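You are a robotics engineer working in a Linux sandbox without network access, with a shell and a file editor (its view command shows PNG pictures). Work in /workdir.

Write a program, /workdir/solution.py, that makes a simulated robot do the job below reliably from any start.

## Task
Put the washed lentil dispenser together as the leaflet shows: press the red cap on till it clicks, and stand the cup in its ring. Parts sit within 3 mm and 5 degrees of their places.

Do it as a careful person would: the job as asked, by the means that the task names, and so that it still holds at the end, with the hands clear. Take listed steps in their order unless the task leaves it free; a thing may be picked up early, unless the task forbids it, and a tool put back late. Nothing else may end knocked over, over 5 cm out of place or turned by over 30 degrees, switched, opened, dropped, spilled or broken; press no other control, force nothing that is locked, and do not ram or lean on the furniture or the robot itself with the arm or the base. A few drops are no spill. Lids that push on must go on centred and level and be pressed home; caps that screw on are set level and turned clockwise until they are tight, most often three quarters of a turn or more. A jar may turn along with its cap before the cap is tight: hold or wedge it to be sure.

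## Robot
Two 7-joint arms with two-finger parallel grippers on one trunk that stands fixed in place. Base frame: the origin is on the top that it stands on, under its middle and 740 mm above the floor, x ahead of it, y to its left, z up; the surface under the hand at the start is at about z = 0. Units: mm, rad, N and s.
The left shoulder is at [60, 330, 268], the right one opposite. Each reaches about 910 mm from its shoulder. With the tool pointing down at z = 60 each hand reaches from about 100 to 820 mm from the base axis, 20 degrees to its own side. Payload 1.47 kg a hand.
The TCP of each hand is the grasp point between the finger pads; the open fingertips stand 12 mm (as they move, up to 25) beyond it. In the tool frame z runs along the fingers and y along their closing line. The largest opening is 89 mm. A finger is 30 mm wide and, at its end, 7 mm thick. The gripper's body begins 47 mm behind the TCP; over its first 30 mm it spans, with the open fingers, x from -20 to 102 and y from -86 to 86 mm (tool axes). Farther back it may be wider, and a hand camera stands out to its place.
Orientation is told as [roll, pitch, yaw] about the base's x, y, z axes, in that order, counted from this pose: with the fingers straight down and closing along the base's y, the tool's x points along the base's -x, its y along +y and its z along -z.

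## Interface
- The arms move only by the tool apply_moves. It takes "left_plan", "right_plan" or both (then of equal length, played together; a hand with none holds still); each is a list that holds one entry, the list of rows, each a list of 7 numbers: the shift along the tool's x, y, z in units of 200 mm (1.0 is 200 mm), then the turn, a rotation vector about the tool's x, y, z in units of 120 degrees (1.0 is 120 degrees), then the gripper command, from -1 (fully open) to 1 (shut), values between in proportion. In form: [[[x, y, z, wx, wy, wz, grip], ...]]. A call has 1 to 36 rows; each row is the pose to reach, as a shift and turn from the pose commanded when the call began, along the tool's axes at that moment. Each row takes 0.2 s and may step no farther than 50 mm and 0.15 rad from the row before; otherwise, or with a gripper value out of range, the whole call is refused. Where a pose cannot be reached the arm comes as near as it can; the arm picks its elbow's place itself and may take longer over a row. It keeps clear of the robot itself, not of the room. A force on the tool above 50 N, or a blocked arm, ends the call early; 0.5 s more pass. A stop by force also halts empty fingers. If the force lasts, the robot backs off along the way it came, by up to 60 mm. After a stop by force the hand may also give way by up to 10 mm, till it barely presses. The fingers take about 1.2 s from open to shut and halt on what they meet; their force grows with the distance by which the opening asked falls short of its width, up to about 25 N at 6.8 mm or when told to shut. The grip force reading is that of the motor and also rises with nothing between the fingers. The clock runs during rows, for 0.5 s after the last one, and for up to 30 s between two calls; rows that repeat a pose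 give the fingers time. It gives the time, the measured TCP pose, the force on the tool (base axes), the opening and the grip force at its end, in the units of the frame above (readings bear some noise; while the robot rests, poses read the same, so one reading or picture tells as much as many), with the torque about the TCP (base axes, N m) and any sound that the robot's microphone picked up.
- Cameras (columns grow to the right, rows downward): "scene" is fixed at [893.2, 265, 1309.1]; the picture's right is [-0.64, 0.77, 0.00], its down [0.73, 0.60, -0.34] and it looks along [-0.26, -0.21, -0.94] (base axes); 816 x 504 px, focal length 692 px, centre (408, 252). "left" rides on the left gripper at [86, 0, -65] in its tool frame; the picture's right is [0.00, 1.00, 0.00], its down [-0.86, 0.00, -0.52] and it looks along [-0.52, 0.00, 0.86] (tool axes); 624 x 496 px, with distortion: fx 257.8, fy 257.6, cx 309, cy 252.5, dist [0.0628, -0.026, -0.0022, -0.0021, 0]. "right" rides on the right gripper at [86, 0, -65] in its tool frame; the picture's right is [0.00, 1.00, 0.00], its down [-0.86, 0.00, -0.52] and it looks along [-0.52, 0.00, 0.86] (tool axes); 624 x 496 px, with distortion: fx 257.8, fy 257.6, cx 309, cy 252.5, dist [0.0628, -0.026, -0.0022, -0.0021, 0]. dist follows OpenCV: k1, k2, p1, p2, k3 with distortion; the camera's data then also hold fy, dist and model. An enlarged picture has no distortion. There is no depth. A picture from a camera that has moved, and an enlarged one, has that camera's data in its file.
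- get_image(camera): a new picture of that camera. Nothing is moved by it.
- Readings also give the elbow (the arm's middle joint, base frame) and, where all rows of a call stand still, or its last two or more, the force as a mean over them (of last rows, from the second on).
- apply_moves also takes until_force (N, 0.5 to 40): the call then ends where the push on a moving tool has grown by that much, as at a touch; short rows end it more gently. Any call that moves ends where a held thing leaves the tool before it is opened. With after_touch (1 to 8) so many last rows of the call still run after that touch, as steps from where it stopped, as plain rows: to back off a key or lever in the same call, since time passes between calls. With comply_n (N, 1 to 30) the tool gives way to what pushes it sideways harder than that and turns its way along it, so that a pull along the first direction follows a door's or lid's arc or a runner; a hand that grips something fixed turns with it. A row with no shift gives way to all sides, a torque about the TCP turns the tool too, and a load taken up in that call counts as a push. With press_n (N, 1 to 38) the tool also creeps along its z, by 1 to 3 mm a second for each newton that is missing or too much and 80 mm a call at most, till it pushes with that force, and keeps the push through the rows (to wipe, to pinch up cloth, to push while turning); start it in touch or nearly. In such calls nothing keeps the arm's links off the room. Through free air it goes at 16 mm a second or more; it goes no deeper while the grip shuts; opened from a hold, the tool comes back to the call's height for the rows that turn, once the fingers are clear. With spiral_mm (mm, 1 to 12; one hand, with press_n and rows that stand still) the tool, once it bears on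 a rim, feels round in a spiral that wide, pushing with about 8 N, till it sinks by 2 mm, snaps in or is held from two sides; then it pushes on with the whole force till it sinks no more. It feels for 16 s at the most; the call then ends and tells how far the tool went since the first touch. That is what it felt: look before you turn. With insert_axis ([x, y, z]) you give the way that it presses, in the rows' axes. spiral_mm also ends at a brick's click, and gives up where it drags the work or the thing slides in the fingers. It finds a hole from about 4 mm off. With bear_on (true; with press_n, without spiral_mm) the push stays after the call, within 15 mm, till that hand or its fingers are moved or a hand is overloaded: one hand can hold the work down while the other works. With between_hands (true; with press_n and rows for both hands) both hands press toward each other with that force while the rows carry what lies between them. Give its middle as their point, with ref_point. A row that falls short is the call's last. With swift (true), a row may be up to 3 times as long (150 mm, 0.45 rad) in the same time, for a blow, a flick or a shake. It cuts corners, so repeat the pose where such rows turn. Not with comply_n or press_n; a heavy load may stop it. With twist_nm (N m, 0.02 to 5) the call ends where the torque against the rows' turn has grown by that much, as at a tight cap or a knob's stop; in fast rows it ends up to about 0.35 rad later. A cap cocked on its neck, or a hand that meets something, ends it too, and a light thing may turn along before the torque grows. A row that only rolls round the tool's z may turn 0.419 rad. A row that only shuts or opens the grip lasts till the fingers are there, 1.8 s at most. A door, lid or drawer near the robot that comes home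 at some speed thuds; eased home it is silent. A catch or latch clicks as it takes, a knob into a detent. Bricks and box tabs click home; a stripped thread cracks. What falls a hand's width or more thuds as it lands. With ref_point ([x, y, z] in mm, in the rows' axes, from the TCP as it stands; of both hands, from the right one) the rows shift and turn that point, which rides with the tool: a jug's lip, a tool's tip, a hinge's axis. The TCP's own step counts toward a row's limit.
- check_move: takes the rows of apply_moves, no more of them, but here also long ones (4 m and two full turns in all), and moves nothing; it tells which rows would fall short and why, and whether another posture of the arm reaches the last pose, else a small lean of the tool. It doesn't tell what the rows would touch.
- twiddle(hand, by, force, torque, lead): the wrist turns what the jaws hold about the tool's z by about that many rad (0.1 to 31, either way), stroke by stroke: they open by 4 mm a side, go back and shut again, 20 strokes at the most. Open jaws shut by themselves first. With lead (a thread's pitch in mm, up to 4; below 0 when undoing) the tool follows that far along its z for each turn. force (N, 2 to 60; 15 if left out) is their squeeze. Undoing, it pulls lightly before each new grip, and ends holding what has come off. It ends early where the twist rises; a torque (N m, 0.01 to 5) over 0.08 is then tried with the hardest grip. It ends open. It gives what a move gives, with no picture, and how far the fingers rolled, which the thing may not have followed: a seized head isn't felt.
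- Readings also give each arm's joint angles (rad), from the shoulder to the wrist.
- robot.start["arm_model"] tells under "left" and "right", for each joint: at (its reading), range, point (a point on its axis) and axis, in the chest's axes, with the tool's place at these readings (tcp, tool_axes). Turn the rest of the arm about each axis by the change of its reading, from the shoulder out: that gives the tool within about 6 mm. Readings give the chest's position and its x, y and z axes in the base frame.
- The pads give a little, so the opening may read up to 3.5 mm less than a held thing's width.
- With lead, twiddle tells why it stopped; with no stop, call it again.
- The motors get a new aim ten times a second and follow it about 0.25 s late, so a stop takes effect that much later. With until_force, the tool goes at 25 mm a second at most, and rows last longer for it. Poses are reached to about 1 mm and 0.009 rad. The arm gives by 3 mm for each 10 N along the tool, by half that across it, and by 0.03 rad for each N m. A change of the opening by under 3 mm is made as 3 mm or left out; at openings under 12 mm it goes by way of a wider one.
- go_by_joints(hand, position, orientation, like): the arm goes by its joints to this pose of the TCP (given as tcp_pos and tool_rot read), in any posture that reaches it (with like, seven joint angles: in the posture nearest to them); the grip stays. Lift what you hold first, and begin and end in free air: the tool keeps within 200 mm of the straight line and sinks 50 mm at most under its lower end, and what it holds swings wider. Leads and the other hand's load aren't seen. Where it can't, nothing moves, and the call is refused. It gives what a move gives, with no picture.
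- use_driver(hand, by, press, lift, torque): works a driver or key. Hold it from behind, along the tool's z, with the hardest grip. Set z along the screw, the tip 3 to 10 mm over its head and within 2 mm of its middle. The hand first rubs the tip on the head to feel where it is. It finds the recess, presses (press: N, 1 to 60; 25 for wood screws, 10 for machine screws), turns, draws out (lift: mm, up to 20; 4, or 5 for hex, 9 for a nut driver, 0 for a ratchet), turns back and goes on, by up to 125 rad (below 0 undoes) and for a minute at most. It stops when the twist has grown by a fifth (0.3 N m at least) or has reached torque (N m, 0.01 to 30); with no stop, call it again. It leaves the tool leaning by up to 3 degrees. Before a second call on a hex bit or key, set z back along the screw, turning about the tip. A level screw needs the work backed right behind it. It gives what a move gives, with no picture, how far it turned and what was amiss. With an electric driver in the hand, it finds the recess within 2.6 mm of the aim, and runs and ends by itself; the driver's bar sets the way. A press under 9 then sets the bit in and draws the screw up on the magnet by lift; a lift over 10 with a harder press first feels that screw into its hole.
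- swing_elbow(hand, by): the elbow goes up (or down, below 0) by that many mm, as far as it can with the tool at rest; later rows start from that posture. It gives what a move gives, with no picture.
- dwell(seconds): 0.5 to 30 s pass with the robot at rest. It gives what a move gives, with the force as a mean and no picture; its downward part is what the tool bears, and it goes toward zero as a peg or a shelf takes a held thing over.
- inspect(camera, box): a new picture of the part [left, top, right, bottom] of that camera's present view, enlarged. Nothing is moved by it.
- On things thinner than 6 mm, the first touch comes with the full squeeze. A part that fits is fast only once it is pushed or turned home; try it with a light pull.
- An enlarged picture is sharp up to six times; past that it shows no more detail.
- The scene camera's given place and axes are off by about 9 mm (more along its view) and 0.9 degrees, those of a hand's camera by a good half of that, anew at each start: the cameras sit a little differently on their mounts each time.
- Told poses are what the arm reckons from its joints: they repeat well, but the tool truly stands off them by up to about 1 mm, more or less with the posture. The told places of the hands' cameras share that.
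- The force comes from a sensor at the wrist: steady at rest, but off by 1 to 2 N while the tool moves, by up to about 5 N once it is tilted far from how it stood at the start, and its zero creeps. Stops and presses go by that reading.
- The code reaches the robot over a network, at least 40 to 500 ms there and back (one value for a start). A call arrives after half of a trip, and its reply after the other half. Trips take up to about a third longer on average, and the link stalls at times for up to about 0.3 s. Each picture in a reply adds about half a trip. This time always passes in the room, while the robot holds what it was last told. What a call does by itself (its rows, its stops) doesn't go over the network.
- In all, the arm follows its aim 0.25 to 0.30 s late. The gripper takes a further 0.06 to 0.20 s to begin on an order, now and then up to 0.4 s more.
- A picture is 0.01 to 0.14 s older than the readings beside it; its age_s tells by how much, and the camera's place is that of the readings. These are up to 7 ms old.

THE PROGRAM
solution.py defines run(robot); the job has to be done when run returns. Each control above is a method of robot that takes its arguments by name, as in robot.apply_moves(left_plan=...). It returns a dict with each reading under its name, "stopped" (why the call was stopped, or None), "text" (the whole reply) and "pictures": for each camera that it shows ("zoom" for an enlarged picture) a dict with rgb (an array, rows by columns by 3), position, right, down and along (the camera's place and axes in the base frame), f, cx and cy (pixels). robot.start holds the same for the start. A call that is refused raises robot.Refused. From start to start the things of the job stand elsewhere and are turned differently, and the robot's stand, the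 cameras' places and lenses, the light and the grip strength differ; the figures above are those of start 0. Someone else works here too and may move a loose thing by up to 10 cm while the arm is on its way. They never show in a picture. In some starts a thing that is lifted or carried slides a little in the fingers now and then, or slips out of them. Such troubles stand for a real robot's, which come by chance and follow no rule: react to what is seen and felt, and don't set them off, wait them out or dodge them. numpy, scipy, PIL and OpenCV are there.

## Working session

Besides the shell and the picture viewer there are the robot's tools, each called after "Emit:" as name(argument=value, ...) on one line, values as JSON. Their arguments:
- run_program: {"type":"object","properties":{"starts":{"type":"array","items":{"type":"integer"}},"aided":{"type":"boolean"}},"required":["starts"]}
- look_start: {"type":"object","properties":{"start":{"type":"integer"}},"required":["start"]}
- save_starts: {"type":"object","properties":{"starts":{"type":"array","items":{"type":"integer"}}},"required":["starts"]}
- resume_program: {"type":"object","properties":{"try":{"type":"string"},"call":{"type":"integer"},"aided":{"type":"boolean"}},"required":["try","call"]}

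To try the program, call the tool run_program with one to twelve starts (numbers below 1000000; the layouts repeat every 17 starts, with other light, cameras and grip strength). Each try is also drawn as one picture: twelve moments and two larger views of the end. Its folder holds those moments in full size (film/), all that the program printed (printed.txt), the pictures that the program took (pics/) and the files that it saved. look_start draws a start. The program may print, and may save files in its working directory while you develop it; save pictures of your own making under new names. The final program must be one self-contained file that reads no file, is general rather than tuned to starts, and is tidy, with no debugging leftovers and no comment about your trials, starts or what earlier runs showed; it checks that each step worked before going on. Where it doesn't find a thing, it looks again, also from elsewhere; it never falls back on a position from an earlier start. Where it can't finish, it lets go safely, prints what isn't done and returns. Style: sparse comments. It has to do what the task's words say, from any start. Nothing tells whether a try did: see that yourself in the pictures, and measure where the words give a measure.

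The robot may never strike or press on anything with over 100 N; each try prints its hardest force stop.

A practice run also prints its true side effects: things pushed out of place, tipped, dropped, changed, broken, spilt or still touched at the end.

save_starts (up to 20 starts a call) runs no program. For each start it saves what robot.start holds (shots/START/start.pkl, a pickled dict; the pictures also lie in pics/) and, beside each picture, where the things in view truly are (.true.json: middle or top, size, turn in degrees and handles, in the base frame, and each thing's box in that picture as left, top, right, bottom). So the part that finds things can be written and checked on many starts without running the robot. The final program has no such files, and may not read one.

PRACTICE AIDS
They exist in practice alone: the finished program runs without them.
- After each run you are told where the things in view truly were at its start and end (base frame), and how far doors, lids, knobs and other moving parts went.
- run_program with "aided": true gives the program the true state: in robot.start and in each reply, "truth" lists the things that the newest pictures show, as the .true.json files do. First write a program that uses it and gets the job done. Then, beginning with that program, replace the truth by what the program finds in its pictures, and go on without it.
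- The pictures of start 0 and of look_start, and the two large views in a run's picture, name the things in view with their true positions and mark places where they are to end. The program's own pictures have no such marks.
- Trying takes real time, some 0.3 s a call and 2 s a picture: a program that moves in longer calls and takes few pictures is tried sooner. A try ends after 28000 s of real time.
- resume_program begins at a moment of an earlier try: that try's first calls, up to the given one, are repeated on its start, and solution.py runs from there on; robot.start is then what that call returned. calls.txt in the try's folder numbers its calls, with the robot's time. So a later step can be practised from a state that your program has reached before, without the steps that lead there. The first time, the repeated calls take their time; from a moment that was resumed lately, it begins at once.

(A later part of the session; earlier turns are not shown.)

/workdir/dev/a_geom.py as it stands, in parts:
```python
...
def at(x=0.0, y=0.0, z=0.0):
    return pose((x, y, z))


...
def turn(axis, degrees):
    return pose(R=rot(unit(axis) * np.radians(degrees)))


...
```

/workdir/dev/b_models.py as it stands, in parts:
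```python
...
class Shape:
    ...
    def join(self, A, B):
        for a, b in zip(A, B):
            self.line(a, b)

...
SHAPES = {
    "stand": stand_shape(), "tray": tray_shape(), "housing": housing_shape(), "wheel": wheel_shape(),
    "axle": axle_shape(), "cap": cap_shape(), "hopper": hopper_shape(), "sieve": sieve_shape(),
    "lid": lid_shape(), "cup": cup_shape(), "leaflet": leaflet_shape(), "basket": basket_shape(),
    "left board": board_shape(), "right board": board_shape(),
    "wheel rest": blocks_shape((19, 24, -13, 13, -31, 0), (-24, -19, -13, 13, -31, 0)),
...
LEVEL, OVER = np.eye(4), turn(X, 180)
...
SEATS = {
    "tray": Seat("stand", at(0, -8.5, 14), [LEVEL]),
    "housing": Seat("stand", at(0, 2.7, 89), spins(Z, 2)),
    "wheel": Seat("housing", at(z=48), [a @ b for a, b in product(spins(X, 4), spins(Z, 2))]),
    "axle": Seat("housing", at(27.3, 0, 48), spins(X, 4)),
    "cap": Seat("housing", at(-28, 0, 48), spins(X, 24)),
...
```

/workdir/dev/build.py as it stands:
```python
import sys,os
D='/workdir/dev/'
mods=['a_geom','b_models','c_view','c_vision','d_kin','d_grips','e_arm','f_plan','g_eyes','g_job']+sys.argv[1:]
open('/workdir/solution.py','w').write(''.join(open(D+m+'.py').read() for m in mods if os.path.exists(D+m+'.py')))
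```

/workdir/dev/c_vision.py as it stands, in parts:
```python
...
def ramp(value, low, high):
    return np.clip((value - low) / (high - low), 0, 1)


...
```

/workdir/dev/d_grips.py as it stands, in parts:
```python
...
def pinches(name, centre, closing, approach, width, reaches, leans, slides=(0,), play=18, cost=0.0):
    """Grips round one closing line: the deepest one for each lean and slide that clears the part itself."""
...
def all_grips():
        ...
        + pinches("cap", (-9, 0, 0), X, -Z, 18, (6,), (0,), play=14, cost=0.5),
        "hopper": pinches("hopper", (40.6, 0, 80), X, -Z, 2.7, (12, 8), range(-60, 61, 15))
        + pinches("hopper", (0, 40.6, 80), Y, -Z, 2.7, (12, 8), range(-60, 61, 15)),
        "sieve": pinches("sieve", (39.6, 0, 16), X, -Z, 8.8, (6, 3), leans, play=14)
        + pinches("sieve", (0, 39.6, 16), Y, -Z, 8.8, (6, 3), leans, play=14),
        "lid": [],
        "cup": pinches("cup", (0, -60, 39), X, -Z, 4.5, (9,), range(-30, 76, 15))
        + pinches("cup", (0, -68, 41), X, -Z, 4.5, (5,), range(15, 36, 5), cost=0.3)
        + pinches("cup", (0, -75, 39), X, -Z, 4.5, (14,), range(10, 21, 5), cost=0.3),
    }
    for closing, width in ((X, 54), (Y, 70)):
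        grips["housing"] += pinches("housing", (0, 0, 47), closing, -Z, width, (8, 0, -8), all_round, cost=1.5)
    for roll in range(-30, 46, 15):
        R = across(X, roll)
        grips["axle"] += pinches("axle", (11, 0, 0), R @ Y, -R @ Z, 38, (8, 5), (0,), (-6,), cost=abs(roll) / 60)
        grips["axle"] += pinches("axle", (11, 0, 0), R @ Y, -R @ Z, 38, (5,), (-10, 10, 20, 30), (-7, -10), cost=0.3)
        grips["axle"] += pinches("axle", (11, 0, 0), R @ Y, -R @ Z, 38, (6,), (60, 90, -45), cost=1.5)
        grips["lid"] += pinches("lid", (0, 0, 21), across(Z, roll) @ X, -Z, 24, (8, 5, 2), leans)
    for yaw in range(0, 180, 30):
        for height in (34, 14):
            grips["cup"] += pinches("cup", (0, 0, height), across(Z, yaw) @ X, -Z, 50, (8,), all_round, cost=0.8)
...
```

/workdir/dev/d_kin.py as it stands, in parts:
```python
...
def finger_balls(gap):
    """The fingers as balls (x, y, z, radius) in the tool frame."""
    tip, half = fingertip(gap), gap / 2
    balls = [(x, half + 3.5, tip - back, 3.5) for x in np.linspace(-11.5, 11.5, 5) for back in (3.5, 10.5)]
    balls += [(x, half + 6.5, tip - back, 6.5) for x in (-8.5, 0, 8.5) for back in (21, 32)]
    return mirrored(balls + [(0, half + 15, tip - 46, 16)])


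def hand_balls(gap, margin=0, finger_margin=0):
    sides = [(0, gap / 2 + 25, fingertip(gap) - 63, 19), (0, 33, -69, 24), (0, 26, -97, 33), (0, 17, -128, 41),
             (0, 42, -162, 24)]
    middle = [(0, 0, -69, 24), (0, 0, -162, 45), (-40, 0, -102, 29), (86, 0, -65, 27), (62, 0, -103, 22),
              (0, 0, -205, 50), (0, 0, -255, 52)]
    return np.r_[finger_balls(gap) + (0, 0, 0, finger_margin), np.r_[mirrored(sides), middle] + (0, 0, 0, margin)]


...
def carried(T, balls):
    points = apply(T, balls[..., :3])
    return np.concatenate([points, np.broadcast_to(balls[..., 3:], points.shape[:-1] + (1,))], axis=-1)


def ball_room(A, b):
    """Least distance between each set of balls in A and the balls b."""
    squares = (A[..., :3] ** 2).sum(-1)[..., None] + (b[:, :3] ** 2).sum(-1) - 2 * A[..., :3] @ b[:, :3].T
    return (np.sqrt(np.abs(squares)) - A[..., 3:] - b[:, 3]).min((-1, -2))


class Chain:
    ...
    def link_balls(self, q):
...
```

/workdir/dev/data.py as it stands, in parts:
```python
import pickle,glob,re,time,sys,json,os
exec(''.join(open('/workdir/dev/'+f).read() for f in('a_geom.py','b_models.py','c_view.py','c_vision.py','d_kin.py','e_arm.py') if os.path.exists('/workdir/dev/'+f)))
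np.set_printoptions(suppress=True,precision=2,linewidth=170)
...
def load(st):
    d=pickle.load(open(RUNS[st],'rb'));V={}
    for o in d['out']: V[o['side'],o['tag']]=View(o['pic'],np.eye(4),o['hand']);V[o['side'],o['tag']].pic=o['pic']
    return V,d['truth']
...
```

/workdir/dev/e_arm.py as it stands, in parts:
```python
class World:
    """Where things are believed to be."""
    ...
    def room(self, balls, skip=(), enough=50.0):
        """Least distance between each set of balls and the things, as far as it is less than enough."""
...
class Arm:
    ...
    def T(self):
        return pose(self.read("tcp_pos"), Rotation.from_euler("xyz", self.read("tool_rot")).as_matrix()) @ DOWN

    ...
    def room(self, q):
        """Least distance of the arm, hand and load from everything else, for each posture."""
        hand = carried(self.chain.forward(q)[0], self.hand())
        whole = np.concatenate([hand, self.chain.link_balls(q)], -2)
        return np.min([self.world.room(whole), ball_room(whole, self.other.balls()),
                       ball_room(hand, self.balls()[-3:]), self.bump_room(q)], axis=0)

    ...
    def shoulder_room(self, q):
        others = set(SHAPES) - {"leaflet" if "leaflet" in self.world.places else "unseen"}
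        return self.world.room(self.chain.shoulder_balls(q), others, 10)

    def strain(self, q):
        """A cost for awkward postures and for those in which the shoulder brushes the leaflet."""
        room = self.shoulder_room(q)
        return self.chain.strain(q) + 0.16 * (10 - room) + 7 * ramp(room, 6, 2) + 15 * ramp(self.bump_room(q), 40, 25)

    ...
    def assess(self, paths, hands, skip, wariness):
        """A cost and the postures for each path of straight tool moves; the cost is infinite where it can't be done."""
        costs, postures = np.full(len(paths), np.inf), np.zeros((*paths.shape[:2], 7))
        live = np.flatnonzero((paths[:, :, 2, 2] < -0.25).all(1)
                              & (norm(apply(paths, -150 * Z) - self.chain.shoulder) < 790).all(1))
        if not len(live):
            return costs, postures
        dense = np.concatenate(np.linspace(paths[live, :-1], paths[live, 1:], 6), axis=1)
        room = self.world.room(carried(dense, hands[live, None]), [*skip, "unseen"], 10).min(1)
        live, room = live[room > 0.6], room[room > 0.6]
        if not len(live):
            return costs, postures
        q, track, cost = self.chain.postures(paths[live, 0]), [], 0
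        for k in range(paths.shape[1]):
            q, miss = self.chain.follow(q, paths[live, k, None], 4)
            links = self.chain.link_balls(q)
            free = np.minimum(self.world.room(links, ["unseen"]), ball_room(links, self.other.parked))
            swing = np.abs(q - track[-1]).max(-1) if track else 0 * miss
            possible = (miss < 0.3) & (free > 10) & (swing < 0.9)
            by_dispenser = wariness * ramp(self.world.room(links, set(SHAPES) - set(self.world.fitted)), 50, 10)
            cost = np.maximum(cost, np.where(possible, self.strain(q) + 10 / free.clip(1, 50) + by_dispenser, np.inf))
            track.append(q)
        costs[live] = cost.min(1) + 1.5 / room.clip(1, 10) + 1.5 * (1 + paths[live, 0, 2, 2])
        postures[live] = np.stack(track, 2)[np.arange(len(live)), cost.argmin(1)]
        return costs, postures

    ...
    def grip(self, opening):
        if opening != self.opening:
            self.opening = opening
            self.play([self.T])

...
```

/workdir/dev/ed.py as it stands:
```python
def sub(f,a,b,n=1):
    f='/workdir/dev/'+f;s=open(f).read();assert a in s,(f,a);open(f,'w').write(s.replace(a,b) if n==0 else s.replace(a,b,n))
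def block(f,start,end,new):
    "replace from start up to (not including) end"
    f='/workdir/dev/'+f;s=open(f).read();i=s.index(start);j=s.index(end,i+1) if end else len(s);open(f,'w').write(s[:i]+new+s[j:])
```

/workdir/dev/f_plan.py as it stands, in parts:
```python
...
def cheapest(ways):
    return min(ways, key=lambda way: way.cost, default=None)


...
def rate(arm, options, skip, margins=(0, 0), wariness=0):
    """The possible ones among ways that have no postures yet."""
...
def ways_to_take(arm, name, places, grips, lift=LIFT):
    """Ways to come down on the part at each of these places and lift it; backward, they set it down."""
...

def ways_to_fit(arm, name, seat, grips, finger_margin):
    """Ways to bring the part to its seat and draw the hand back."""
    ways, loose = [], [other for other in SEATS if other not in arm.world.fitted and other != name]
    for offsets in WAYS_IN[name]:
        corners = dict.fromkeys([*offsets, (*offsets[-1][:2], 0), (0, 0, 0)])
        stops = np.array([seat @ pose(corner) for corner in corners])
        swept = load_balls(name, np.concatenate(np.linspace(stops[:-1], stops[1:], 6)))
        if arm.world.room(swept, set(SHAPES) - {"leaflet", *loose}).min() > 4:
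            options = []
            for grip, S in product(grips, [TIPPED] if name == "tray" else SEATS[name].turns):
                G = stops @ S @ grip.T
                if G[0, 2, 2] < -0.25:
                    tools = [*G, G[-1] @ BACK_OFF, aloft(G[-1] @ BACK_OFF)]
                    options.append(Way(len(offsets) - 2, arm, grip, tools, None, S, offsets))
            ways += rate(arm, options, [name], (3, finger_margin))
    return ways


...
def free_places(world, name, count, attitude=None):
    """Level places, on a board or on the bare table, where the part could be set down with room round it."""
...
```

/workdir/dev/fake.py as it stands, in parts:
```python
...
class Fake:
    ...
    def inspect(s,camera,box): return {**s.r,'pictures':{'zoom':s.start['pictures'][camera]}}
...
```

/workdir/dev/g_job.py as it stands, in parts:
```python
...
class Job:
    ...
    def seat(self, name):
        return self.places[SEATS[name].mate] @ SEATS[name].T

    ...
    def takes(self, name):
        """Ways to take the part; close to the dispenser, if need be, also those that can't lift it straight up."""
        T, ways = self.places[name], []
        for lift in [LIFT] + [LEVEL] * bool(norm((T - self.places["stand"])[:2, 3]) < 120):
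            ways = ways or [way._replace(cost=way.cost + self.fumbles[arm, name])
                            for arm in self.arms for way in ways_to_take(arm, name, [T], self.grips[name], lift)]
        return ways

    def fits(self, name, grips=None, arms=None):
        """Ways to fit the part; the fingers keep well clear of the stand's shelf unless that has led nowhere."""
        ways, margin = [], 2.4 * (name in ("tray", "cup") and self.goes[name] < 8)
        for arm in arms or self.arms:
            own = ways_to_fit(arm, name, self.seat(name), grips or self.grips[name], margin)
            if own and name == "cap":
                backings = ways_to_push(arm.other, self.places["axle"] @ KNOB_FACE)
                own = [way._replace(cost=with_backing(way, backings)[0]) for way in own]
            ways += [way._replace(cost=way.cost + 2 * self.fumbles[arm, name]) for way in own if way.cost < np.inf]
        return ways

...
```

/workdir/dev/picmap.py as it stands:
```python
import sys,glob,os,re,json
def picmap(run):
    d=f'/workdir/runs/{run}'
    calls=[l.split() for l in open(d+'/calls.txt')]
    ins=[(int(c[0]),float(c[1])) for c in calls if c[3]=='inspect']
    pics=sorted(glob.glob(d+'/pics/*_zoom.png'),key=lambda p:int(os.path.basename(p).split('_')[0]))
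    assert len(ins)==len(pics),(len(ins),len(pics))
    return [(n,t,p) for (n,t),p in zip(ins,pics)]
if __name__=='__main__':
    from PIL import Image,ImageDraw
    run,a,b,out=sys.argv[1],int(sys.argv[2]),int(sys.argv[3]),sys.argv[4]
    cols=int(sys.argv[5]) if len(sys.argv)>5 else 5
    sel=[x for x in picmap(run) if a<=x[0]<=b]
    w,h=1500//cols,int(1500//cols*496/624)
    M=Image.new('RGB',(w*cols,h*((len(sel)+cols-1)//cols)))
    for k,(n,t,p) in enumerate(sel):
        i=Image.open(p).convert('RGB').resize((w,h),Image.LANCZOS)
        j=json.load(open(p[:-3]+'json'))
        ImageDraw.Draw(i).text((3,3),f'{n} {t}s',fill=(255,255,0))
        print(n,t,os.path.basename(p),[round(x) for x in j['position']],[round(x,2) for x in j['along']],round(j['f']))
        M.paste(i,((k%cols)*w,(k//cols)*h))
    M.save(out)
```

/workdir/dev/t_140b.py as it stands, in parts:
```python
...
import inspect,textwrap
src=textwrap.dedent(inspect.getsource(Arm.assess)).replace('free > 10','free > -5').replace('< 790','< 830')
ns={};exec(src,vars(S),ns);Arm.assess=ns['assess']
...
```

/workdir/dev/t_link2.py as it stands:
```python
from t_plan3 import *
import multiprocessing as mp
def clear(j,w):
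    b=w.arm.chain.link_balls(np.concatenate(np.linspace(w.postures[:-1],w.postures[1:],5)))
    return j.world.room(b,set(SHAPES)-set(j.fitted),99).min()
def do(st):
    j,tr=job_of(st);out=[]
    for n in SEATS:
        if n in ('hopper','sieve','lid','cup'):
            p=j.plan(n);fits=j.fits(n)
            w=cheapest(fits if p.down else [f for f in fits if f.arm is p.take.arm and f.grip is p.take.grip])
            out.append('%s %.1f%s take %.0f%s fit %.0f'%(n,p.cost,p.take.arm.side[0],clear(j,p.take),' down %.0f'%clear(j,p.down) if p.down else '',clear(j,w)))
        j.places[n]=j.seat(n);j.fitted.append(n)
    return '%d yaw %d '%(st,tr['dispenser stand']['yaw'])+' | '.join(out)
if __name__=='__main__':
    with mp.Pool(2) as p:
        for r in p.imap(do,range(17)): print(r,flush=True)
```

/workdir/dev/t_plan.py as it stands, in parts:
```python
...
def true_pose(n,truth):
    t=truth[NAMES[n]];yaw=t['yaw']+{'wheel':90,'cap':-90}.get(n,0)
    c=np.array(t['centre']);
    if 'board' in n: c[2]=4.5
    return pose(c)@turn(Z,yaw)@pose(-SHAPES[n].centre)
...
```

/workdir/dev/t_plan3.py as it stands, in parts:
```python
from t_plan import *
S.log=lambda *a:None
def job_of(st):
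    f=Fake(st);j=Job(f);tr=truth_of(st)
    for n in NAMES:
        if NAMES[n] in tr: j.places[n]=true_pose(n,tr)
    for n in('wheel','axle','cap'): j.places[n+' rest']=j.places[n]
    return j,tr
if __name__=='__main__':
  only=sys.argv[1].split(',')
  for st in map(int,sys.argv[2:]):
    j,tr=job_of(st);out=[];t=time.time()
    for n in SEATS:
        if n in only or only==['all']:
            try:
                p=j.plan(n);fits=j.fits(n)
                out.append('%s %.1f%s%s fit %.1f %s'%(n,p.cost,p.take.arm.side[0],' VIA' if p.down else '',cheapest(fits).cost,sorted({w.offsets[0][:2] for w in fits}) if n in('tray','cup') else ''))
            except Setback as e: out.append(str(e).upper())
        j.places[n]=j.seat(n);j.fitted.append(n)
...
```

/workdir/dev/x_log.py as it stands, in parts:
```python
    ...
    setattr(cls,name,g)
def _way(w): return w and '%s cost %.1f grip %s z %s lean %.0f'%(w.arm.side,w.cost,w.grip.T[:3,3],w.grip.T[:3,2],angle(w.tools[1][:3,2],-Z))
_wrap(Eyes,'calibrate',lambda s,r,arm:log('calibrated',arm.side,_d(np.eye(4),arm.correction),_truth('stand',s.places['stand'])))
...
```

```bash
cd /workdir/dev; grep -n '"cup"' -B1 -A6 b_models.py | sed -n 1,30p; cat > t_140c.py <<'E'
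from t_plan3 import *
import multiprocessing as mp
j,tr=job_of(4);R=j.arms[0]
for n in list(SEATS)[:-1]: j.places[n]=j.seat(n);j.fitted.append(n)
real=World.room
import inspect,textwrap
src=textwrap.dedent(inspect.getsource(Arm.assess)).replace('free > 10','free > -25').replace('room > 0.6','room > -3')
ns={};exec(src,vars(S),ns);Arm.assess=ns['assess']
grips=[]
for y in (-68,-75):
  for lean in (16,18,20,22,24,26):
    grips+=[g._replace(cost=(y,lean,r)) for r in (5,14) for g in pinches("cup",(0,y,41 if r==5 else 39),X,-Z,4.5,(r,),(lean,))]
for arm in j.arms:
  for g in grips:
    ws=[w for w in ways_to_fit(arm,'cup',j.seat('cup'),[g._replace(cost=0)],2.4) if w.offsets[0][0]==-90]
    for w in ws:
        L=arm.chain.link_balls(w.postures);paths=np.array(w.tools);dense=np.concatenate(np.linspace(paths[:-1],paths[1:],6))
        H=carried(dense,np.r_[hand_balls(g.opening,3,2.4),finger_balls(g.width+1)])
        def worst(b):
            r={n:j.world.room(b,set(SHAPES)-{n},60).min() for n in j.places if n not in('cup','unseen')};n=min(r,key=r.get);return '%s %.1f'%(n,r[n])
        print(arm.side[0],g.cost,g.T[1,0].round(1),'cost %.1f'%w.cost,'links',worst(L),'other %.0f'%ball_room(L,arm.other.parked).min(),'hand',worst(H),'sh %.0f'%arm.shoulder_room(w.postures).min(),g.blind,flush=True)
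E
time python t_140c.py
```

```text
269-    "axle": axle_shape(), "cap": cap_shape(), "hopper": hopper_shape(), "sieve": sieve_shape(),
270:    "lid": lid_shape(), "cup": cup_shape(), "leaflet": leaflet_shape(), "basket": basket_shape(),
271-    "left board": board_shape(), "right board": board_shape(),
272-    "wheel rest": blocks_shape((19, 24, -13, 13, -31, 0), (-24, -19, -13, 13, -31, 0)),
273-    "axle rest": blocks_shape((2, 20, -22, 22, -19, -11), (-45, -35, -9, 9, -19, 2)),
274-    "cap rest": blocks_shape((-17, -1, -16.5, 16.5, -11, -3.3)),
275-    "room": blocks_shape((-400, 450, 640, 900, 0, 600), (90, 330, 555, 900, 0, 450), (-200, 40, -70, 70, 0, 900),
276-                         (-400, 900, -1200, -820, 0, 600)),
--
290-    "wheel": Kind("orange", 45, 38, 15, [turn(X, a) for a in range(-30, 60, 15)], [turn(Y, 90)], 180, 0),
291:    "cup": Kind("blue", 55, 35, 42, [LEVEL], [turn(Y, 90), turn(Y, -90), turn(X, -90), turn(X, 40), OVER], 360, 15),
292-    "cap": Kind("red", 20, 18, 10, [LEVEL], [turn(Y, 90), turn(Y, -90)], 360, 0),
293-    "tray": Kind("black", 90, 14, 26, [LEVEL], [], 360, 6),
294-    "lid": Kind("white", 90, 15, 30, [LEVEL], [turn(X, 155), turn(X + Y, 160)], 90, 8),
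295-    "housing": Kind("white", 75, 70, 42, [LEVEL], [turn(X, 90), turn(Y, 90), OVER], 180, 8, 0.47),
296-    "axle": Kind("black", 30, 30, 44, [LEVEL, turn(Y, -14)], [turn(Y, 90)], 360, 0),
297-    "hopper": Kind("clear", 85, 75, 40, [LEVEL], [turn(X, 90), turn(Y, 90), OVER], 180, 11, 0.33),
--
312-    "lid": Seat("sieve", at(z=15), spins(Z, 4)),
313:    "cup": Seat("stand", at(0, 2.7, 18), [LEVEL]),
314-}
315-
316-# The tray swivels in the grip, so it is led in with its far end tipped down on the base.
317-TIPPED = at(0, -50, 18) @ turn(X, -5) @ at(0, 50, -18)
318-
319-# Ways in: the part's offsets from its seat, ending where it is lined up and about to enter.
--
329-    "lid": [[(0, 0, 60), (0, 0, 14)]],
330:    "cup": [[(x, y, 130), (x, y, 14), (0, 0, 14)] for x, y in ((90, 0), (-90, 0), (75, -35), (-75, -35))],
331-}
r (-68, 20, 5) -0.9 cost 3.3 links lid 16.9 other 361 hand hopper -1.9 sh 10 True
r (-68, 22, 5) -0.9 cost 3.4 links leaflet 14.4 other 364 hand hopper 2.6 sh 8 True
r (-68, 22, 14) -0.9 cost 3.7 links lid 11.9 other 362 hand hopper -0.4 sh 10 True
r (-75, 18, 5) -1.0 cost 3.1 links lid 18.3 other 396 hand hopper 0.6 sh 10 True
r (-75, 18, 14) -1.0 cost 3.8 links lid 8.4 other 395 hand hopper -1.8 sh 10 True
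r (-75, 20, 5) -0.9 cost 2.4 links leaflet 19.2 other 363 hand hopper 5.1 sh 10 True
r (-75, 20, 14) -0.9 cost 2.7 links lid 11.2 other 361 hand hopper 2.4 sh 10 True
r (-75, 22, 14) -0.9 cost 11.7 links leaflet 8.5 other 364 hand hopper 6.5 sh 2 True
real	0m12.194s
user	0m12.228s
sys	0m0.091s
```

```bash
cd /workdir/dev; sed -n '/^def cup_shape/,/^def /p' b_models.py; cat > _e.py <<'E'
from ed import *
sub('d_grips.py','''        + pinches("cup", (0, -75, 39), X, -Z, 4.5, (14,), range(10, 21, 5), cost=0.3),
''','''        + pinches("cup", (0, -75, 39), X, -Z, 4.5, (14,), range(10, 21, 5), cost=0.3)
        + pinches("cup", (0, -72, 41), X, -Z, 4.5, (9,), (20, 21, 23), cost=1.2)
        + pinches("cup", (0, -75, 41), X, -Z, 4.5, (7,), (18, 20, 22), cost=1.2)
        + pinches("cup", (0, 0, 25), Z, X, 50, (2,), all_round, cost=2.5),
''')
sub('e_arm.py','''            possible = (miss < 0.3) & (free > 10) & (swing < 0.9)
            by_dispenser = wariness * ramp(self.world.room(links, set(SHAPES) - set(self.world.fitted)), 50, 10)
            cost = np.maximum(cost, np.where(possible, self.strain(q) + 10 / free.clip(1, 50) + by_dispenser, np.inf))
''','''            possible = (miss < 0.3) & (free > 5) & (swing < 0.9)
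            cramped = 10 / free.clip(1, 50) + 8 * ramp(free, 10, 8)
            cramped += wariness * ramp(self.world.room(links, set(SHAPES) - set(self.world.fitted)), 50, 10)
            cost = np.maximum(cost, np.where(possible, self.strain(q) + cramped, np.inf))
''')
sub('g_job.py','''self.places["stand"])[:2, 3]) < 120):''','''self.places["stand"])[:2, 3]) < 160):''')
E
python _e.py; python build.py; cat > t_140d.py <<'E'
from t_plan3 import *
from t_link2 import clear
import multiprocessing as mp
def do(st):
    j,tr=job_of(st);S0=j.places['stand'];rng=np.random.default_rng(st);out=[]
    grips=[g for g in j.grips['cup'] if g.width<5 and -.96<g.T[2,2]<-.88]
    for k in range(7):
        j.fitted.clear();j.places['stand']=S0@at(*rng.normal(0,1.2,2))@turn(Z,rng.normal(0,.5))
        for n in list(SEATS)[:-1]: j.places[n]=j.seat(n)@(at(*rng.normal(0,1,2),rng.normal(0,.7))@turn(Z,rng.normal(0,1)) if n in('housing','hopper','lid') else LEVEL);j.fitted.append(n)
        j.places['leaflet']=true_pose('leaflet',tr)@at(*rng.normal(0,3,2))
        f=j.fits('cup',grips);w=min(f,key=lambda w:w.cost+w.grip.cost,default=None)
        out.append('%d n=%d %s'%(st,len(f),w and '%s %.1f+%.1f %s clr %.0f'%(w.arm.side[0],w.cost,w.grip.cost,w.grip.T[:3,3].round(),clear(j,w))))
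    return '\n'.join(out)
if __name__=='__main__':
    with mp.Pool(2) as p:
        for r in p.imap(do,(4,5)): print(r,flush=True)
E
time python t_140d.py; cat > t_145b.py <<'E'
from t_plan3 import *
from t_link2 import clear
j,tr=job_of(9)
for n in list(SEATS)[:-1]: j.places[n]=j.seat(n);j.fitted.append(n)
j.places['cup']=pickle.load(open('cup145.pkl','rb'))
t=j.takes('cup');print('takes',len(t))
for w in sorted(t,key=lambda w:w.cost)[:5]: print(w.arm.side,'%.1f'%w.cost,w.grip.T[:3,3],w.tools[2][:3,2],w.grip.opening,w.grip.blind,clear(j,w))
w=cheapest(t);a=w.arm
print('as held',len(ways_to_take(a,'cup',free_places(j.world,'cup',12,w.part),[w.grip])),'upright',len(ways_to_take(a,'cup',free_places(j.world,'cup',12),[w.grip])))
E
time python t_145b.py
```

```text
def cup_shape():
    s = Shape(2.5)
    s.rod(0 * Z, 50 * Z, 25)
    s.ring(50 * Z, Z, 21.9)
    s.box(-2.2, 2.2, -75, -25, 28, 49)
    return s


def board_shape():
4 n=2 r 3.4+4.5 [  0. -81.  58.] clr 18
4 n=2 r 2.9+4.5 [  0. -81.  58.] clr 17
4 n=6 r 2.6+4.5 [  0. -81.  58.] clr 18
4 n=8 r 2.5+3.6 [  0. -79.  49.] clr 11
4 n=4 r 2.8+4.5 [  0. -81.  58.] clr 17
4 n=4 r 2.8+4.5 [  0. -81.  58.] clr 19
4 n=6 r 2.9+3.6 [  0. -79.  49.] clr 10
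5 n=20 l 2.4+3.6 [  0. -79.  49.] clr 14
5 n=20 l 2.3+3.6 [  0. -79.  49.] clr 14
5 n=8 l 2.6+4.5 [  0. -81.  58.] clr 18
5 n=12 l 2.7+3.6 [  0. -79.  49.] clr 13
5 n=11 l 2.4+4.5 [  0. -81.  58.] clr 19
5 n=7 l 2.5+4.5 [  0. -81.  58.] clr 18
5 n=12 l 2.8+3.6 [  0. -79.  49.] clr 16
takes 4
right 5.7 [ 17.83 -10.3   25.  ] [-0.33  0.55 -0.77] 68 False 99.0
right 5.8 [20.39 -2.87 25.  ] [-0.16  0.27 -0.95] 68 False 53.2556791064043
right 6.2 [ 12.68 -16.23  25.  ] [-0.46  0.76 -0.47] 68 False 99.0
right 6.3 [20.59  0.   25.  ] [-0.08  0.15 -0.98] 68 False 59.600248601165276
as held 10 upright 0
real	0m25.536s
user	0m46.024s
sys	0m1.522s

real	0m3.849s
user	0m4.295s
sys	0m0.189s
```

```bash
cd /workdir/dev; cat > _e.py <<'E'
from ed import *
sub('g_job.py','''        """Ways to fit the part; the fingers keep well clear of the stand's shelf unless that has led nowhere."""
        ways, margin = [], 2.4 * (name in ("tray", "cup") and self.goes[name] < 8)
''','''        """Ways to fit the part; hand and fingers keep well clear of the dispenser unless that has led nowhere."""
        ways, margins = [], (3, 2.4 * (name in ("tray", "cup"))) if self.goes[name] < 8 else (1.5, 0)
''')
sub('g_job.py','grips or self.grips[name], margin)','grips or self.grips[name], margins)')
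sub('f_plan.py','def ways_to_fit(arm, name, seat, grips, finger_margin):','def ways_to_fit(arm, name, seat, grips, margins):')
sub('f_plan.py','rate(arm, options, [name], (3, finger_margin))','rate(arm, options, [name], margins)')
E
python _e.py; python build.py; python t_unused.py | grep -v "name _"; awk 'length>120' ../solution.py; timeout 200 python t_plan3.py tray,cap,cup 4; cp ../solution.py final_v4.txt; md5sum ../solution.py
```

```text
4 yaw 66.0 tray 1.4r fit 0.8 [(-90, -60), (-90, -25), (0, -110), (0, -95), (90, -25)] | cap 6.2l VIA fit 1.6  | cup 7.6l VIA fit 2.4 [(-90, 0), (-75, -35)] 146s
6941fe9aaf33e1227e3f06ab740aea33  ../solution.py
```

Emit:
run_program(starts=[146,147,148,149,150,151,152,153,157])

```text
start 146: the program ran to its end; ended at 1754 s after 1120 calls; force stops 0; side effects: none; picture: runs/057_start146/film.png
truly, at the start (base frame, mm): dispenser stand middle [471.0, 48.0, 52.0], turned 19.0 degrees; drip tray middle [653.0, -345.0, 20.0], turned -162.0 degrees; wheel housing middle [455.0, 240.0, 49.0], turned 90.0 degrees; paddle wheel middle [456.0, 340.0, 39.0], turned 0.0 degrees; knob axle middle [540.0, 318.0, 28.0], turned 92.0 degrees; lentil hopper middle [368.0, -327.0, 52.0], turned 24.0 degrees; stone sieve middle [569.0, -185.0, 20.0], turned 163.0 degrees; hopper lid middle [637.0, -25.0, 15.0], turned 167.0 degrees; portion cup middle [663.0, 139.0, 24.0], turned 7.0 degrees; axle cap middle [584.0, 231.0, 20.0], turned -179.0 degrees; dispenser leaflet middle [194.0, -13.0, 133.0], turned 90.0 degrees; wheel board middle [525.0, 320.0, 20.0], turned 90.0 degrees; hopper board middle [532.0, -260.0, 5.0], turned 93.0 degrees
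truly, at the end (base frame, mm): dispenser stand middle [471.0, 48.0, 52.0], turned 19.0 degrees; drip tray middle [473.0, 39.0, 25.0], turned 19.0 degrees; wheel housing middle [470.0, 49.0, 129.0], turned -162.0 degrees; paddle wheel middle [470.0, 49.0, 137.0], turned -72.0 degrees; knob axle middle [475.0, 51.0, 136.0], turned -72.0 degrees; lentil hopper middle [471.0, 49.0, 205.0], turned 18.0 degrees; stone sieve middle [471.0, 49.0, 244.0], turned 19.0 degrees; hopper lid middle [471.0, 49.0, 263.0], turned 109.0 degrees; portion cup middle [479.0, 27.0, 43.0], turned 18.0 degrees; axle cap middle [435.0, 38.0, 136.0], turned 109.0 degrees; teal t-shirt middle [287.0, -554.0, 40.0], its own corners (two of the hem, then the upper outer ends) [[226.0, -580.0, 5.0], [277.0, -533.0, 5.0], [394.0, -566.0, 5.0], [311.0, -594.0, 5.0]], the middle of its top edge [303.0, -573.0, 83.0], 17% lying open; clothes basket middle [305.0, -542.0, 45.0], turned 90.0 degrees; wheel board middle [524.0, 320.0, 20.0], turned 90.0 degrees; hopper board middle [532.0, -260.0, 5.0], turned 93.0 degrees
Setback: the left arm was stopped: stopped (left hand): the held thing left the tool; the commanded pose is now the measured one.
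Setback: the cap lies so that no grip takes it to its seat.
Setback: the cap does not go in.
Setback: the sieve is not where it should be.
The dispenser is put together.

start 147: the program ran to its end; ended at 1545 s after 929 calls; force stops 0; side effects: none; picture: runs/057_start147/film.png
truly, at the start (base frame, mm): dispenser stand middle [461.0, -77.0, 52.0], turned -144.0 degrees; drip tray middle [606.0, -497.0, 20.0], turned 46.0 degrees; wheel housing middle [449.0, 167.0, 49.0], turned -145.0 degrees; paddle wheel middle [459.0, 248.0, 39.0], turned -3.0 degrees; knob axle middle [542.0, 222.0, 28.0], turned 88.0 degrees; lentil hopper middle [367.0, -323.0, 53.0], turned 19.0 degrees; stone sieve middle [651.0, -326.0, 20.0], turned 57.0 degrees; hopper lid middle [661.0, -136.0, 15.0], turned -55.0 degrees; portion cup middle [666.0, 308.0, 36.0], turned -125.0 degrees; axle cap middle [582.0, 134.0, 20.0], turned 178.0 degrees; wheel board middle [527.0, 225.0, 20.0], turned 87.0 degrees; dispenser leaflet middle [182.0, -42.0, 133.0], turned 84.0 degrees; hopper board middle [525.0, -360.0, 5.0], turned 90.0 degrees
truly, at the end (base frame, mm): dispenser stand middle [461.0, -77.0, 52.0], turned -144.0 degrees; drip tray middle [456.0, -69.0, 25.0], turned -144.0 degrees; wheel housing middle [462.0, -79.0, 129.0], turned -144.0 degrees; paddle wheel middle [463.0, -79.0, 137.0], turned -54.0 degrees; knob axle middle [458.0, -83.0, 136.0], turned -53.0 degrees; lentil hopper middle [462.0, -78.0, 205.0], turned -144.0 degrees; stone sieve middle [462.0, -78.0, 244.0], turned 36.0 degrees; hopper lid middle [462.0, -78.0, 263.0], turned 127.0 degrees; portion cup middle [447.0, -58.0, 43.0], turned -143.0 degrees; axle cap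 middle [492.0, -58.0, 136.0], turned -42.0 degrees; hopper board middle [525.0, -360.0, 5.0], turned 90.0 degrees; wheel board middle [525.0, 225.0, 20.0], turned 88.0 degrees
Setback: the housing is not where it should be.
Setback: the left hand fell short: stopped in row 6 (left hand): the held thing left the tool; the commanded pose is now the measured one.
Setback: the right arm was stopped: stopped (right hand): the held thing left the tool; the commanded pose is now the measured one.
Setback: the right arm was stopped: stopped (right hand): the held thing left the tool; the commanded pose is now the measured one.
Setback: the right hand fell short: stopped in row 5 (right hand): the held thing left the tool; the commanded pose is now the measured one.
Setback: the sieve has slid in the fingers.
The dispenser is put together.

start 148: the program ran to its end; ended at 2349 s after 1408 calls; force stops 0; side effects: none; picture: runs/057_start148/film.png
truly, at the start (base frame, mm): dispenser stand middle [529.0, -8.0, 52.0], turned 57.0 degrees; drip tray middle [637.0, -395.0, 20.0], turned -58.0 degrees; wheel housing middle [450.0, 189.0, 49.0], turned 90.0 degrees; paddle wheel middle [451.0, 289.0, 39.0], turned 0.0 degrees; knob axle middle [535.0, 266.0, 28.0], turned 93.0 degrees; lentil hopper middle [452.0, -410.0, 55.0], turned -19.0 degrees; stone sieve middle [395.0, -239.0, 20.0], turned -138.0 degrees; hopper lid middle [566.0, -204.0, 24.0], turned -50.0 degrees; portion cup middle [544.0, 463.0, 25.0], turned 83.0 degrees; axle cap middle [579.0, 179.0, 20.0], turned -180.0 degrees; dispenser leaflet middle [185.0, -50.0, 133.0], turned 95.0 degrees; wheel board middle [520.0, 268.0, 20.0], turned 90.0 degrees; hopper board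 middle [508.0, -308.0, 5.0], turned 86.0 degrees
truly, at the end (base frame, mm): dispenser stand middle [529.0, -8.0, 52.0], turned 57.0 degrees; drip tray middle [537.0, -13.0, 25.0], turned 57.0 degrees; wheel housing middle [527.0, -6.0, 129.0], turned 57.0 degrees; paddle wheel middle [527.0, -7.0, 137.0], turned 147.0 degrees; knob axle middle [529.0, -2.0, 136.0], turned 149.0 degrees; lentil hopper middle [527.0, -6.0, 205.0], turned -123.0 degrees; hopper lid middle [528.0, -6.0, 263.0], turned 57.0 degrees; portion cup middle [493.0, -264.0, 34.0], turned 35.0 degrees; axle cap middle [506.0, -38.0, 136.0], turned -33.0 degrees; hopper board middle [508.0, -308.0, 5.0], turned 86.0 degrees; wheel board middle [518.0, 268.0, 20.0], turned 90.0 degrees; teal t-shirt middle [287.0, -604.0, 40.0], its own corners (two of the hem, then the upper outer ends) [[226.0, -630.0, 5.0], [277.0, -583.0, 5.0], [394.0, -616.0, 5.0], [311.0, -644.0, 5.0]], the middle of its top edge [303.0, -623.0, 83.0], 17% lying open; clothes basket middle [305.0, -592.0, 45.0], turned 90.0 degrees
Setback: the axle is not home.
Setback: the right arm was stopped: stopped (right hand): the held thing left the tool; the commanded pose is now the measured one.
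Setback: the left arm was stopped: stopped (left hand): the held thing left the tool; the commanded pose is now the measured one.
Setback: the right arm was stopped: stopped (right hand): the held thing left the tool; the commanded pose is now the measured one.
Setback: the cup has slid in the fingers.
Not fitted: cup.

start 149: the program ran to its end; ended at 1095 s after 627 calls; force stops 0; side effects: none; picture: runs/057_start149/film.png
truly, at the start (base frame, mm): dispenser stand middle [439.0, 47.0, 52.0], turned -160.0 degrees; drip tray middle [628.0, -20.0, 11.0], turned -118.0 degrees; wheel housing middle [462.0, 232.0, 49.0], turned 93.0 degrees; paddle wheel middle [458.0, 331.0, 39.0], turned 3.0 degrees; knob axle middle [543.0, 313.0, 28.0], turned 93.0 degrees; lentil hopper middle [468.0, -362.0, 55.0], turned 11.0 degrees; stone sieve middle [403.0, -214.0, 20.0], turned 91.0 degrees; hopper lid middle [602.0, -292.0, 24.0], turned -68.0 degrees; portion cup middle [650.0, 347.0, 34.0], turned -114.0 degrees; axle cap middle [592.0, 229.0, 20.0], turned -177.0 degrees; dispenser leaflet middle [205.0, -23.0, 133.0], turned 88.0 degrees; wheel board middle [528.0, 315.0, 20.0], turned 93.0 degrees; hopper board middle [525.0, -260.0, 5.0], turned 90.0 degrees
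truly, at the end (base frame, mm): dispenser stand middle [439.0, 47.0, 52.0], turned -160.0 degrees; drip tray middle [436.0, 55.0, 25.0], turned -160.0 degrees; wheel housing middle [441.0, 45.0, 129.0], turned 20.0 degrees; paddle wheel middle [441.0, 45.0, 137.0], turned -70.0 degrees; knob axle middle [436.0, 42.0, 136.0], turned -69.0 degrees; lentil hopper middle [440.0, 44.0, 205.0], turned 20.0 degrees; stone sieve middle [440.0, 44.0, 244.0], turned 20.0 degrees; hopper lid middle [439.0, 44.0, 263.0], turned 20.0 degrees; portion cup middle [433.0, 68.0, 43.0], turned -160.0 degrees; axle cap middle [476.0, 57.0, 136.0], turned -69.0 degrees; teal t-shirt middle [287.0, -554.0, 40.0], its own corners (two of the hem, then the upper outer ends) [[226.0, -580.0, 5.0], [277.0, -533.0, 5.0], [393.0, -566.0, 5.0], [311.0, -594.0, 5.0]], the middle of its top edge [302.0, -573.0, 83.0], 17% lying open; clothes basket middle [305.0, -542.0, 45.0], turned 90.0 degrees; wheel board middle [528.0, 315.0, 20.0], turned 93.0 degrees; hopper board middle [525.0, -260.0, 5.0], turned 90.0 degrees
The dispenser is put together.

start 150: the program ran to its end; ended at 1137 s after 798 calls; force stops 0; side effects: none; picture: runs/057_start150/film.png
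truly, at the start (base frame, mm): dispenser stand middle [498.0, 34.0, 52.0], turned 60.0 degrees; drip tray middle [655.0, -331.0, 20.0], turned 4.0 degrees; wheel housing middle [446.0, 250.0, 49.0], turned 92.0 degrees; paddle wheel middle [444.0, 350.0, 39.0], turned 2.0 degrees; knob axle middle [529.0, 331.0, 28.0], turned 95.0 degrees; lentil hopper middle [521.0, -325.0, 55.0], turned 172.0 degrees; stone sieve middle [377.0, -177.0, 18.0], turned 62.0 degrees; hopper lid middle [619.0, -164.0, 24.0], turned -32.0 degrees; portion cup middle [689.0, 196.0, 25.0], turned -14.0 degrees; axle cap middle [576.0, 245.0, 20.0], turned -177.0 degrees; dispenser leaflet middle [195.0, 34.0, 133.0], turned 86.0 degrees; wheel board middle [514.0, 332.0, 20.0], turned 92.0 degrees; hopper board middle [525.0, -260.0, 5.0], turned 90.0 degrees
truly, at the end (base frame, mm): dispenser stand middle [498.0, 34.0, 52.0], turned 60.0 degrees; drip tray middle [507.0, 29.0, 25.0], turned 59.0 degrees; wheel housing middle [496.0, 35.0, 129.0], turned 60.0 degrees; paddle wheel middle [496.0, 35.0, 137.0], turned -30.0 degrees; knob axle middle [498.0, 39.0, 136.0], turned -31.0 degrees; lentil hopper middle [496.0, 35.0, 205.0], turned -120.0 degrees; stone sieve middle [496.0, 35.0, 244.0], turned 60.0 degrees; hopper lid middle [497.0, 35.0, 263.0], turned -30.0 degrees; portion cup middle [519.0, 23.0, 43.0], turned 60.0 degrees; axle cap middle [477.0, 3.0, 136.0], turned -30.0 degrees; teal t-shirt middle [287.0, -554.0, 40.0], its own corners (two of the hem, then the upper outer ends) [[226.0, -580.0, 5.0], [277.0, -533.0, 5.0], [394.0, -566.0, 5.0], [311.0, -594.0, 5.0]], the middle of its top edge [303.0, -573.0, 83.0], 17% lying open; clothes basket middle [305.0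, -542.0, 45.0], turned 90.0 degrees; wheel board middle [513.0, 332.0, 20.0], turned 92.0 degrees; hopper board middle [525.0, -260.0, 5.0], turned 90.0 degrees
Setback: the left hand fell short: stopped in row 5 (left hand): the held thing left the tool; the commanded pose is now the measured one.
Setback: the sieve is not where it should be.
Setback: the sieve has slid in the fingers.
The dispenser is put together.

start 151: the program ran to its end; ended at 1203 s after 719 calls; force stops 0; side effects: none; picture: runs/057_start151/film.png
truly, at the start (base frame, mm): dispenser stand middle [449.0, 52.0, 52.0], turned -8.0 degrees; drip tray middle [639.0, -372.0, 20.0], turned -21.0 degrees; wheel housing middle [455.0, 240.0, 49.0], turned 90.0 degrees; paddle wheel middle [456.0, 340.0, 39.0], turned 0.0 degrees; knob axle middle [540.0, 318.0, 28.0], turned 93.0 degrees; lentil hopper middle [451.0, -327.0, 55.0], turned -23.0 degrees; stone sieve middle [398.0, -146.0, 17.0], turned -88.0 degrees; hopper lid middle [634.0, -146.0, 24.0], turned -140.0 degrees; portion cup middle [635.0, 77.0, 25.0], turned 107.0 degrees; axle cap middle [584.0, 231.0, 20.0], turned -179.0 degrees; wheel board middle [525.0, 320.0, 20.0], turned 90.0 degrees; hopper board middle [553.0, -269.0, 5.0], turned 91.0 degrees; clothes basket middle [305.0, -542.0, 45.0], turned 90.0 degrees; teal t-shirt middle [287.0, -554.0, 40.0], its own corners (two of the hem, then the upper outer ends) [[226.0, -580.0, 5.0], [277.0, -533.0, 5.0], [393.0, -566.0, 5.0], [311.0, -594.0, 5.0]], the middle of its top edge [302.0, -573.0, 83.0], 17% lying open; dispenser leaflet middle [199.0, 21.0, 133.0], turned 103.0 degrees
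truly, at the end (base frame, mm): dispenser stand middle [449.0, 52.0, 52.0], turned -8.0 degrees; drip tray middle [448.0, 43.0, 25.0], turned -8.0 degrees; wheel housing middle [449.0, 55.0, 129.0], turned -8.0 degrees; paddle wheel middle [449.0, 55.0, 137.0], turned -98.0 degrees; knob axle middle [454.0, 55.0, 137.0], turned -99.0 degrees; lentil hopper middle [449.0, 55.0, 205.0], turned 172.0 degrees; stone sieve middle [450.0, 55.0, 244.0], turned -8.0 degrees; hopper lid middle [451.0, 55.0, 263.0], turned -8.0 degrees; portion cup middle [446.0, 30.0, 43.0], turned -8.0 degrees; axle cap middle [412.0, 61.0, 136.0], turned -99.0 degrees; teal t-shirt middle [287.0, -554.0, 40.0], its own corners (two of the hem, then the upper outer ends) [[226.0, -580.0, 5.0], [277.0, -533.0, 5.0], [393.0, -566.0, 5.0], [311.0, -594.0, 5.0]], the middle of its top edge [302.0, -573.0, 83.0], 17% lying open; clothes basket middle [305.0, -542.0, 45.0], turned 90.0 degrees; wheel board middle [525.0, 320.0, 20.0], turned 90.0 degrees; hopper board middle [553.0, -269.0, 5.0], turned 91.0 degrees
The dispenser is put together.

start 152: the program ran to its end; ended at 1184 s after 790 calls; force stops 0; side effects: none; picture: runs/057_start152/film.png
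truly, at the start (base frame, mm): dispenser stand middle [464.0, 12.0, 52.0], turned -158.0 degrees; drip tray middle [555.0, -421.0, 19.0], turned -174.0 degrees; wheel housing middle [455.0, 240.0, 49.0], turned 90.0 degrees; paddle wheel middle [456.0, 340.0, 39.0], turned 0.0 degrees; knob axle middle [540.0, 318.0, 28.0], turned 94.0 degrees; lentil hopper middle [438.0, -316.0, 55.0], turned -16.0 degrees; stone sieve middle [446.0, -205.0, 20.0], turned 90.0 degrees; hopper lid middle [639.0, -160.0, 24.0], turned 76.0 degrees; portion cup middle [438.0, 444.0, 34.0], turned -113.0 degrees; axle cap middle [584.0, 231.0, 20.0], turned -179.0 degrees; dispenser leaflet middle [192.0, -26.0, 133.0], turned 87.0 degrees; wheel board middle [525.0, 320.0, 20.0], turned 90.0 degrees; hopper board middle [521.0, -274.0, 5.0], turned 90.0 degrees
truly, at the end (base frame, mm): dispenser stand middle [464.0, 12.0, 52.0], turned -158.0 degrees; drip tray middle [461.0, 21.0, 25.0], turned -158.0 degrees; wheel housing middle [465.0, 10.0, 129.0], turned 22.0 degrees; paddle wheel middle [465.0, 9.0, 137.0], turned 111.0 degrees; knob axle middle [459.0, 7.0, 136.0], turned 110.0 degrees; lentil hopper middle [465.0, 9.0, 205.0], turned -159.0 degrees; stone sieve middle [464.0, 10.0, 244.0], turned 22.0 degrees; hopper lid middle [464.0, 9.0, 263.0], turned 112.0 degrees; portion cup middle [455.0, 34.0, 43.0], turned -158.0 degrees; axle cap middle [499.0, 23.0, 136.0], turned 108.0 degrees; teal t-shirt middle [287.0, -554.0, 40.0], its own corners (two of the hem, then the upper outer ends) [[226.0, -580.0, 5.0], [277.0, -533.0, 5.0], [393.0, -566.0, 5.0], [311.0, -594.0, 5.0]], the middle of its top edge [302.0, -573.0, 83.0], 17% lying open; clothes basket middle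 [305.0, -542.0, 45.0], turned 90.0 degrees; wheel board middle [522.0, 320.0, 20.0], turned 91.0 degrees; hopper board middle [521.0, -274.0, 5.0], turned 90.0 degrees
Setback: the tray has slid in the fingers.
Setback: the housing is not where it should be.
Setback: the cup has moved.
The dispenser is put together.

start 153: the program ran to its end; ended at 1033 s after 692 calls; force stops 0; side effects: none; picture: runs/057_start153/film.png
truly, at the start (base frame, mm): dispenser stand middle [485.0, -23.0, 52.0], turned 115.0 degrees; drip tray middle [606.0, -351.0, 20.0], turned -104.0 degrees; wheel housing middle [453.0, 195.0, 49.0], turned 87.0 degrees; paddle wheel middle [460.0, 295.0, 39.0], turned -3.0 degrees; knob axle middle [543.0, 268.0, 28.0], turned 88.0 degrees; lentil hopper middle [373.0, -331.0, 54.0], turned -80.0 degrees; stone sieve middle [394.0, -216.0, 20.0], turned -84.0 degrees; hopper lid middle [586.0, -237.0, 24.0], turned 89.0 degrees; portion cup middle [655.0, 170.0, 34.0], turned -6.0 degrees; axle cap middle [582.0, 179.0, 20.0], turned 178.0 degrees; dispenser leaflet middle [194.0, 27.0, 133.0], turned 82.0 degrees; hopper board middle [525.0, -306.0, 5.0], turned 89.0 degrees
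truly, at the end (base frame, mm): dispenser stand middle [485.0, -23.0, 52.0], turned 115.0 degrees; drip tray middle [493.0, -19.0, 25.0], turned 115.0 degrees; wheel housing middle [482.0, -24.0, 129.0], turned -64.0 degrees; paddle wheel middle [482.0, -25.0, 137.0], turned -155.0 degrees; knob axle middle [479.0, -20.0, 136.0], turned -153.0 degrees; lentil hopper middle [483.0, -25.0, 205.0], turned -64.0 degrees; stone sieve middle [483.0, -24.0, 244.0], turned -65.0 degrees; hopper lid middle [483.0, -24.0, 263.0], turned -65.0 degrees; portion cup middle [505.0, -14.0, 43.0], turned 115.0 degrees; axle cap middle [497.0, -58.0, 136.0], turned 25.0 degrees; hopper board middle [525.0, -306.0, 5.0], turned 89.0 degrees; wheel board middle [526.0, 271.0, 20.0], turned 87.0 degrees; teal t-shirt middle [287.0, -604.0, 40.0], its own corners (two of the hem, then the upper outer ends) [[226.0, -630.0, 5.0], [277.0, -583.0, 5.0], [394.0, -616.0, 5.0], [311.0, -644.0, 5.0]], the middle of its top edge [303.0, -623.0, 83.0], 17% lying open
The dispenser is put together.

start 157: the program ran to its end; ended at 1185 s after 715 calls; force stops 0; side effects: none; picture: runs/057_start157/film.png
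truly, at the start (base frame, mm): dispenser stand middle [548.0, -44.0, 52.0], turned 66.0 degrees; drip tray middle [555.0, -513.0, 19.0], turned -46.0 degrees; wheel housing middle [463.0, 149.0, 49.0], turned 89.0 degrees; paddle wheel middle [465.0, 249.0, 39.0], turned -1.0 degrees; knob axle middle [549.0, 225.0, 28.0], turned 92.0 degrees; lentil hopper middle [392.0, -452.0, 53.0], turned -76.0 degrees; stone sieve middle [428.0, -299.0, 20.0], turned -144.0 degrees; hopper lid middle [663.0, -252.0, 24.0], turned -87.0 degrees; portion cup middle [522.0, 352.0, 34.0], turned -109.0 degrees; axle cap middle [592.0, 138.0, 20.0], turned 180.0 degrees; dispenser leaflet middle [208.0, -33.0, 133.0], turned 93.0 degrees; wheel board middle [534.0, 228.0, 20.0], turned 89.0 degrees; hopper board middle [549.0, -373.0, 5.0], turned 90.0 degrees
truly, at the end (base frame, mm): dispenser stand middle [548.0, -44.0, 52.0], turned 66.0 degrees; drip tray middle [556.0, -48.0, 25.0], turned 66.0 degrees; wheel housing middle [546.0, -43.0, 129.0], turned 66.0 degrees; paddle wheel middle [546.0, -44.0, 137.0], turned -24.0 degrees; knob axle middle [548.0, -39.0, 136.0], turned -25.0 degrees; lentil hopper middle [546.0, -44.0, 205.0], turned -114.0 degrees; stone sieve middle [545.0, -43.0, 244.0], turned -114.0 degrees; hopper lid middle [545.0, -43.0, 263.0], turned -114.0 degrees; portion cup middle [568.0, -54.0, 43.0], turned 66.0 degrees; axle cap middle [531.0, -78.0, 136.0], turned -24.0 degrees; hopper board middle [549.0, -373.0, 5.0], turned 90.0 degrees; wheel board middle [534.0, 228.0, 20.0], turned 89.0 degrees
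The dispenser is put together.
```

```bash
cd /workdir/dev; python - <<'E'
from picmap import picmap
import json,numpy as np
from PIL import Image,ImageDraw
pm=[x for x in picmap('057_start148') if x[0]>=560]
print(len(pm))
cols=13;w,h=118,94
M=Image.new('RGB',(w*cols,h*((len(pm)+cols-1)//cols)))
for k,(n,t,p) in enumerate(pm):
    i=Image.open(p).convert('RGB').resize((w,h),Image.LANCZOS);j=json.load(open(p[:-3]+'json'))
    ImageDraw.Draw(i).text((2,1),f"{n} {j['position'][1]:.0f}",fill=(255,255,0));M.paste(i,((k%cols)*w,(k//cols)*h))
M.save('/tmp/m.png')
E
```

```text
160
```

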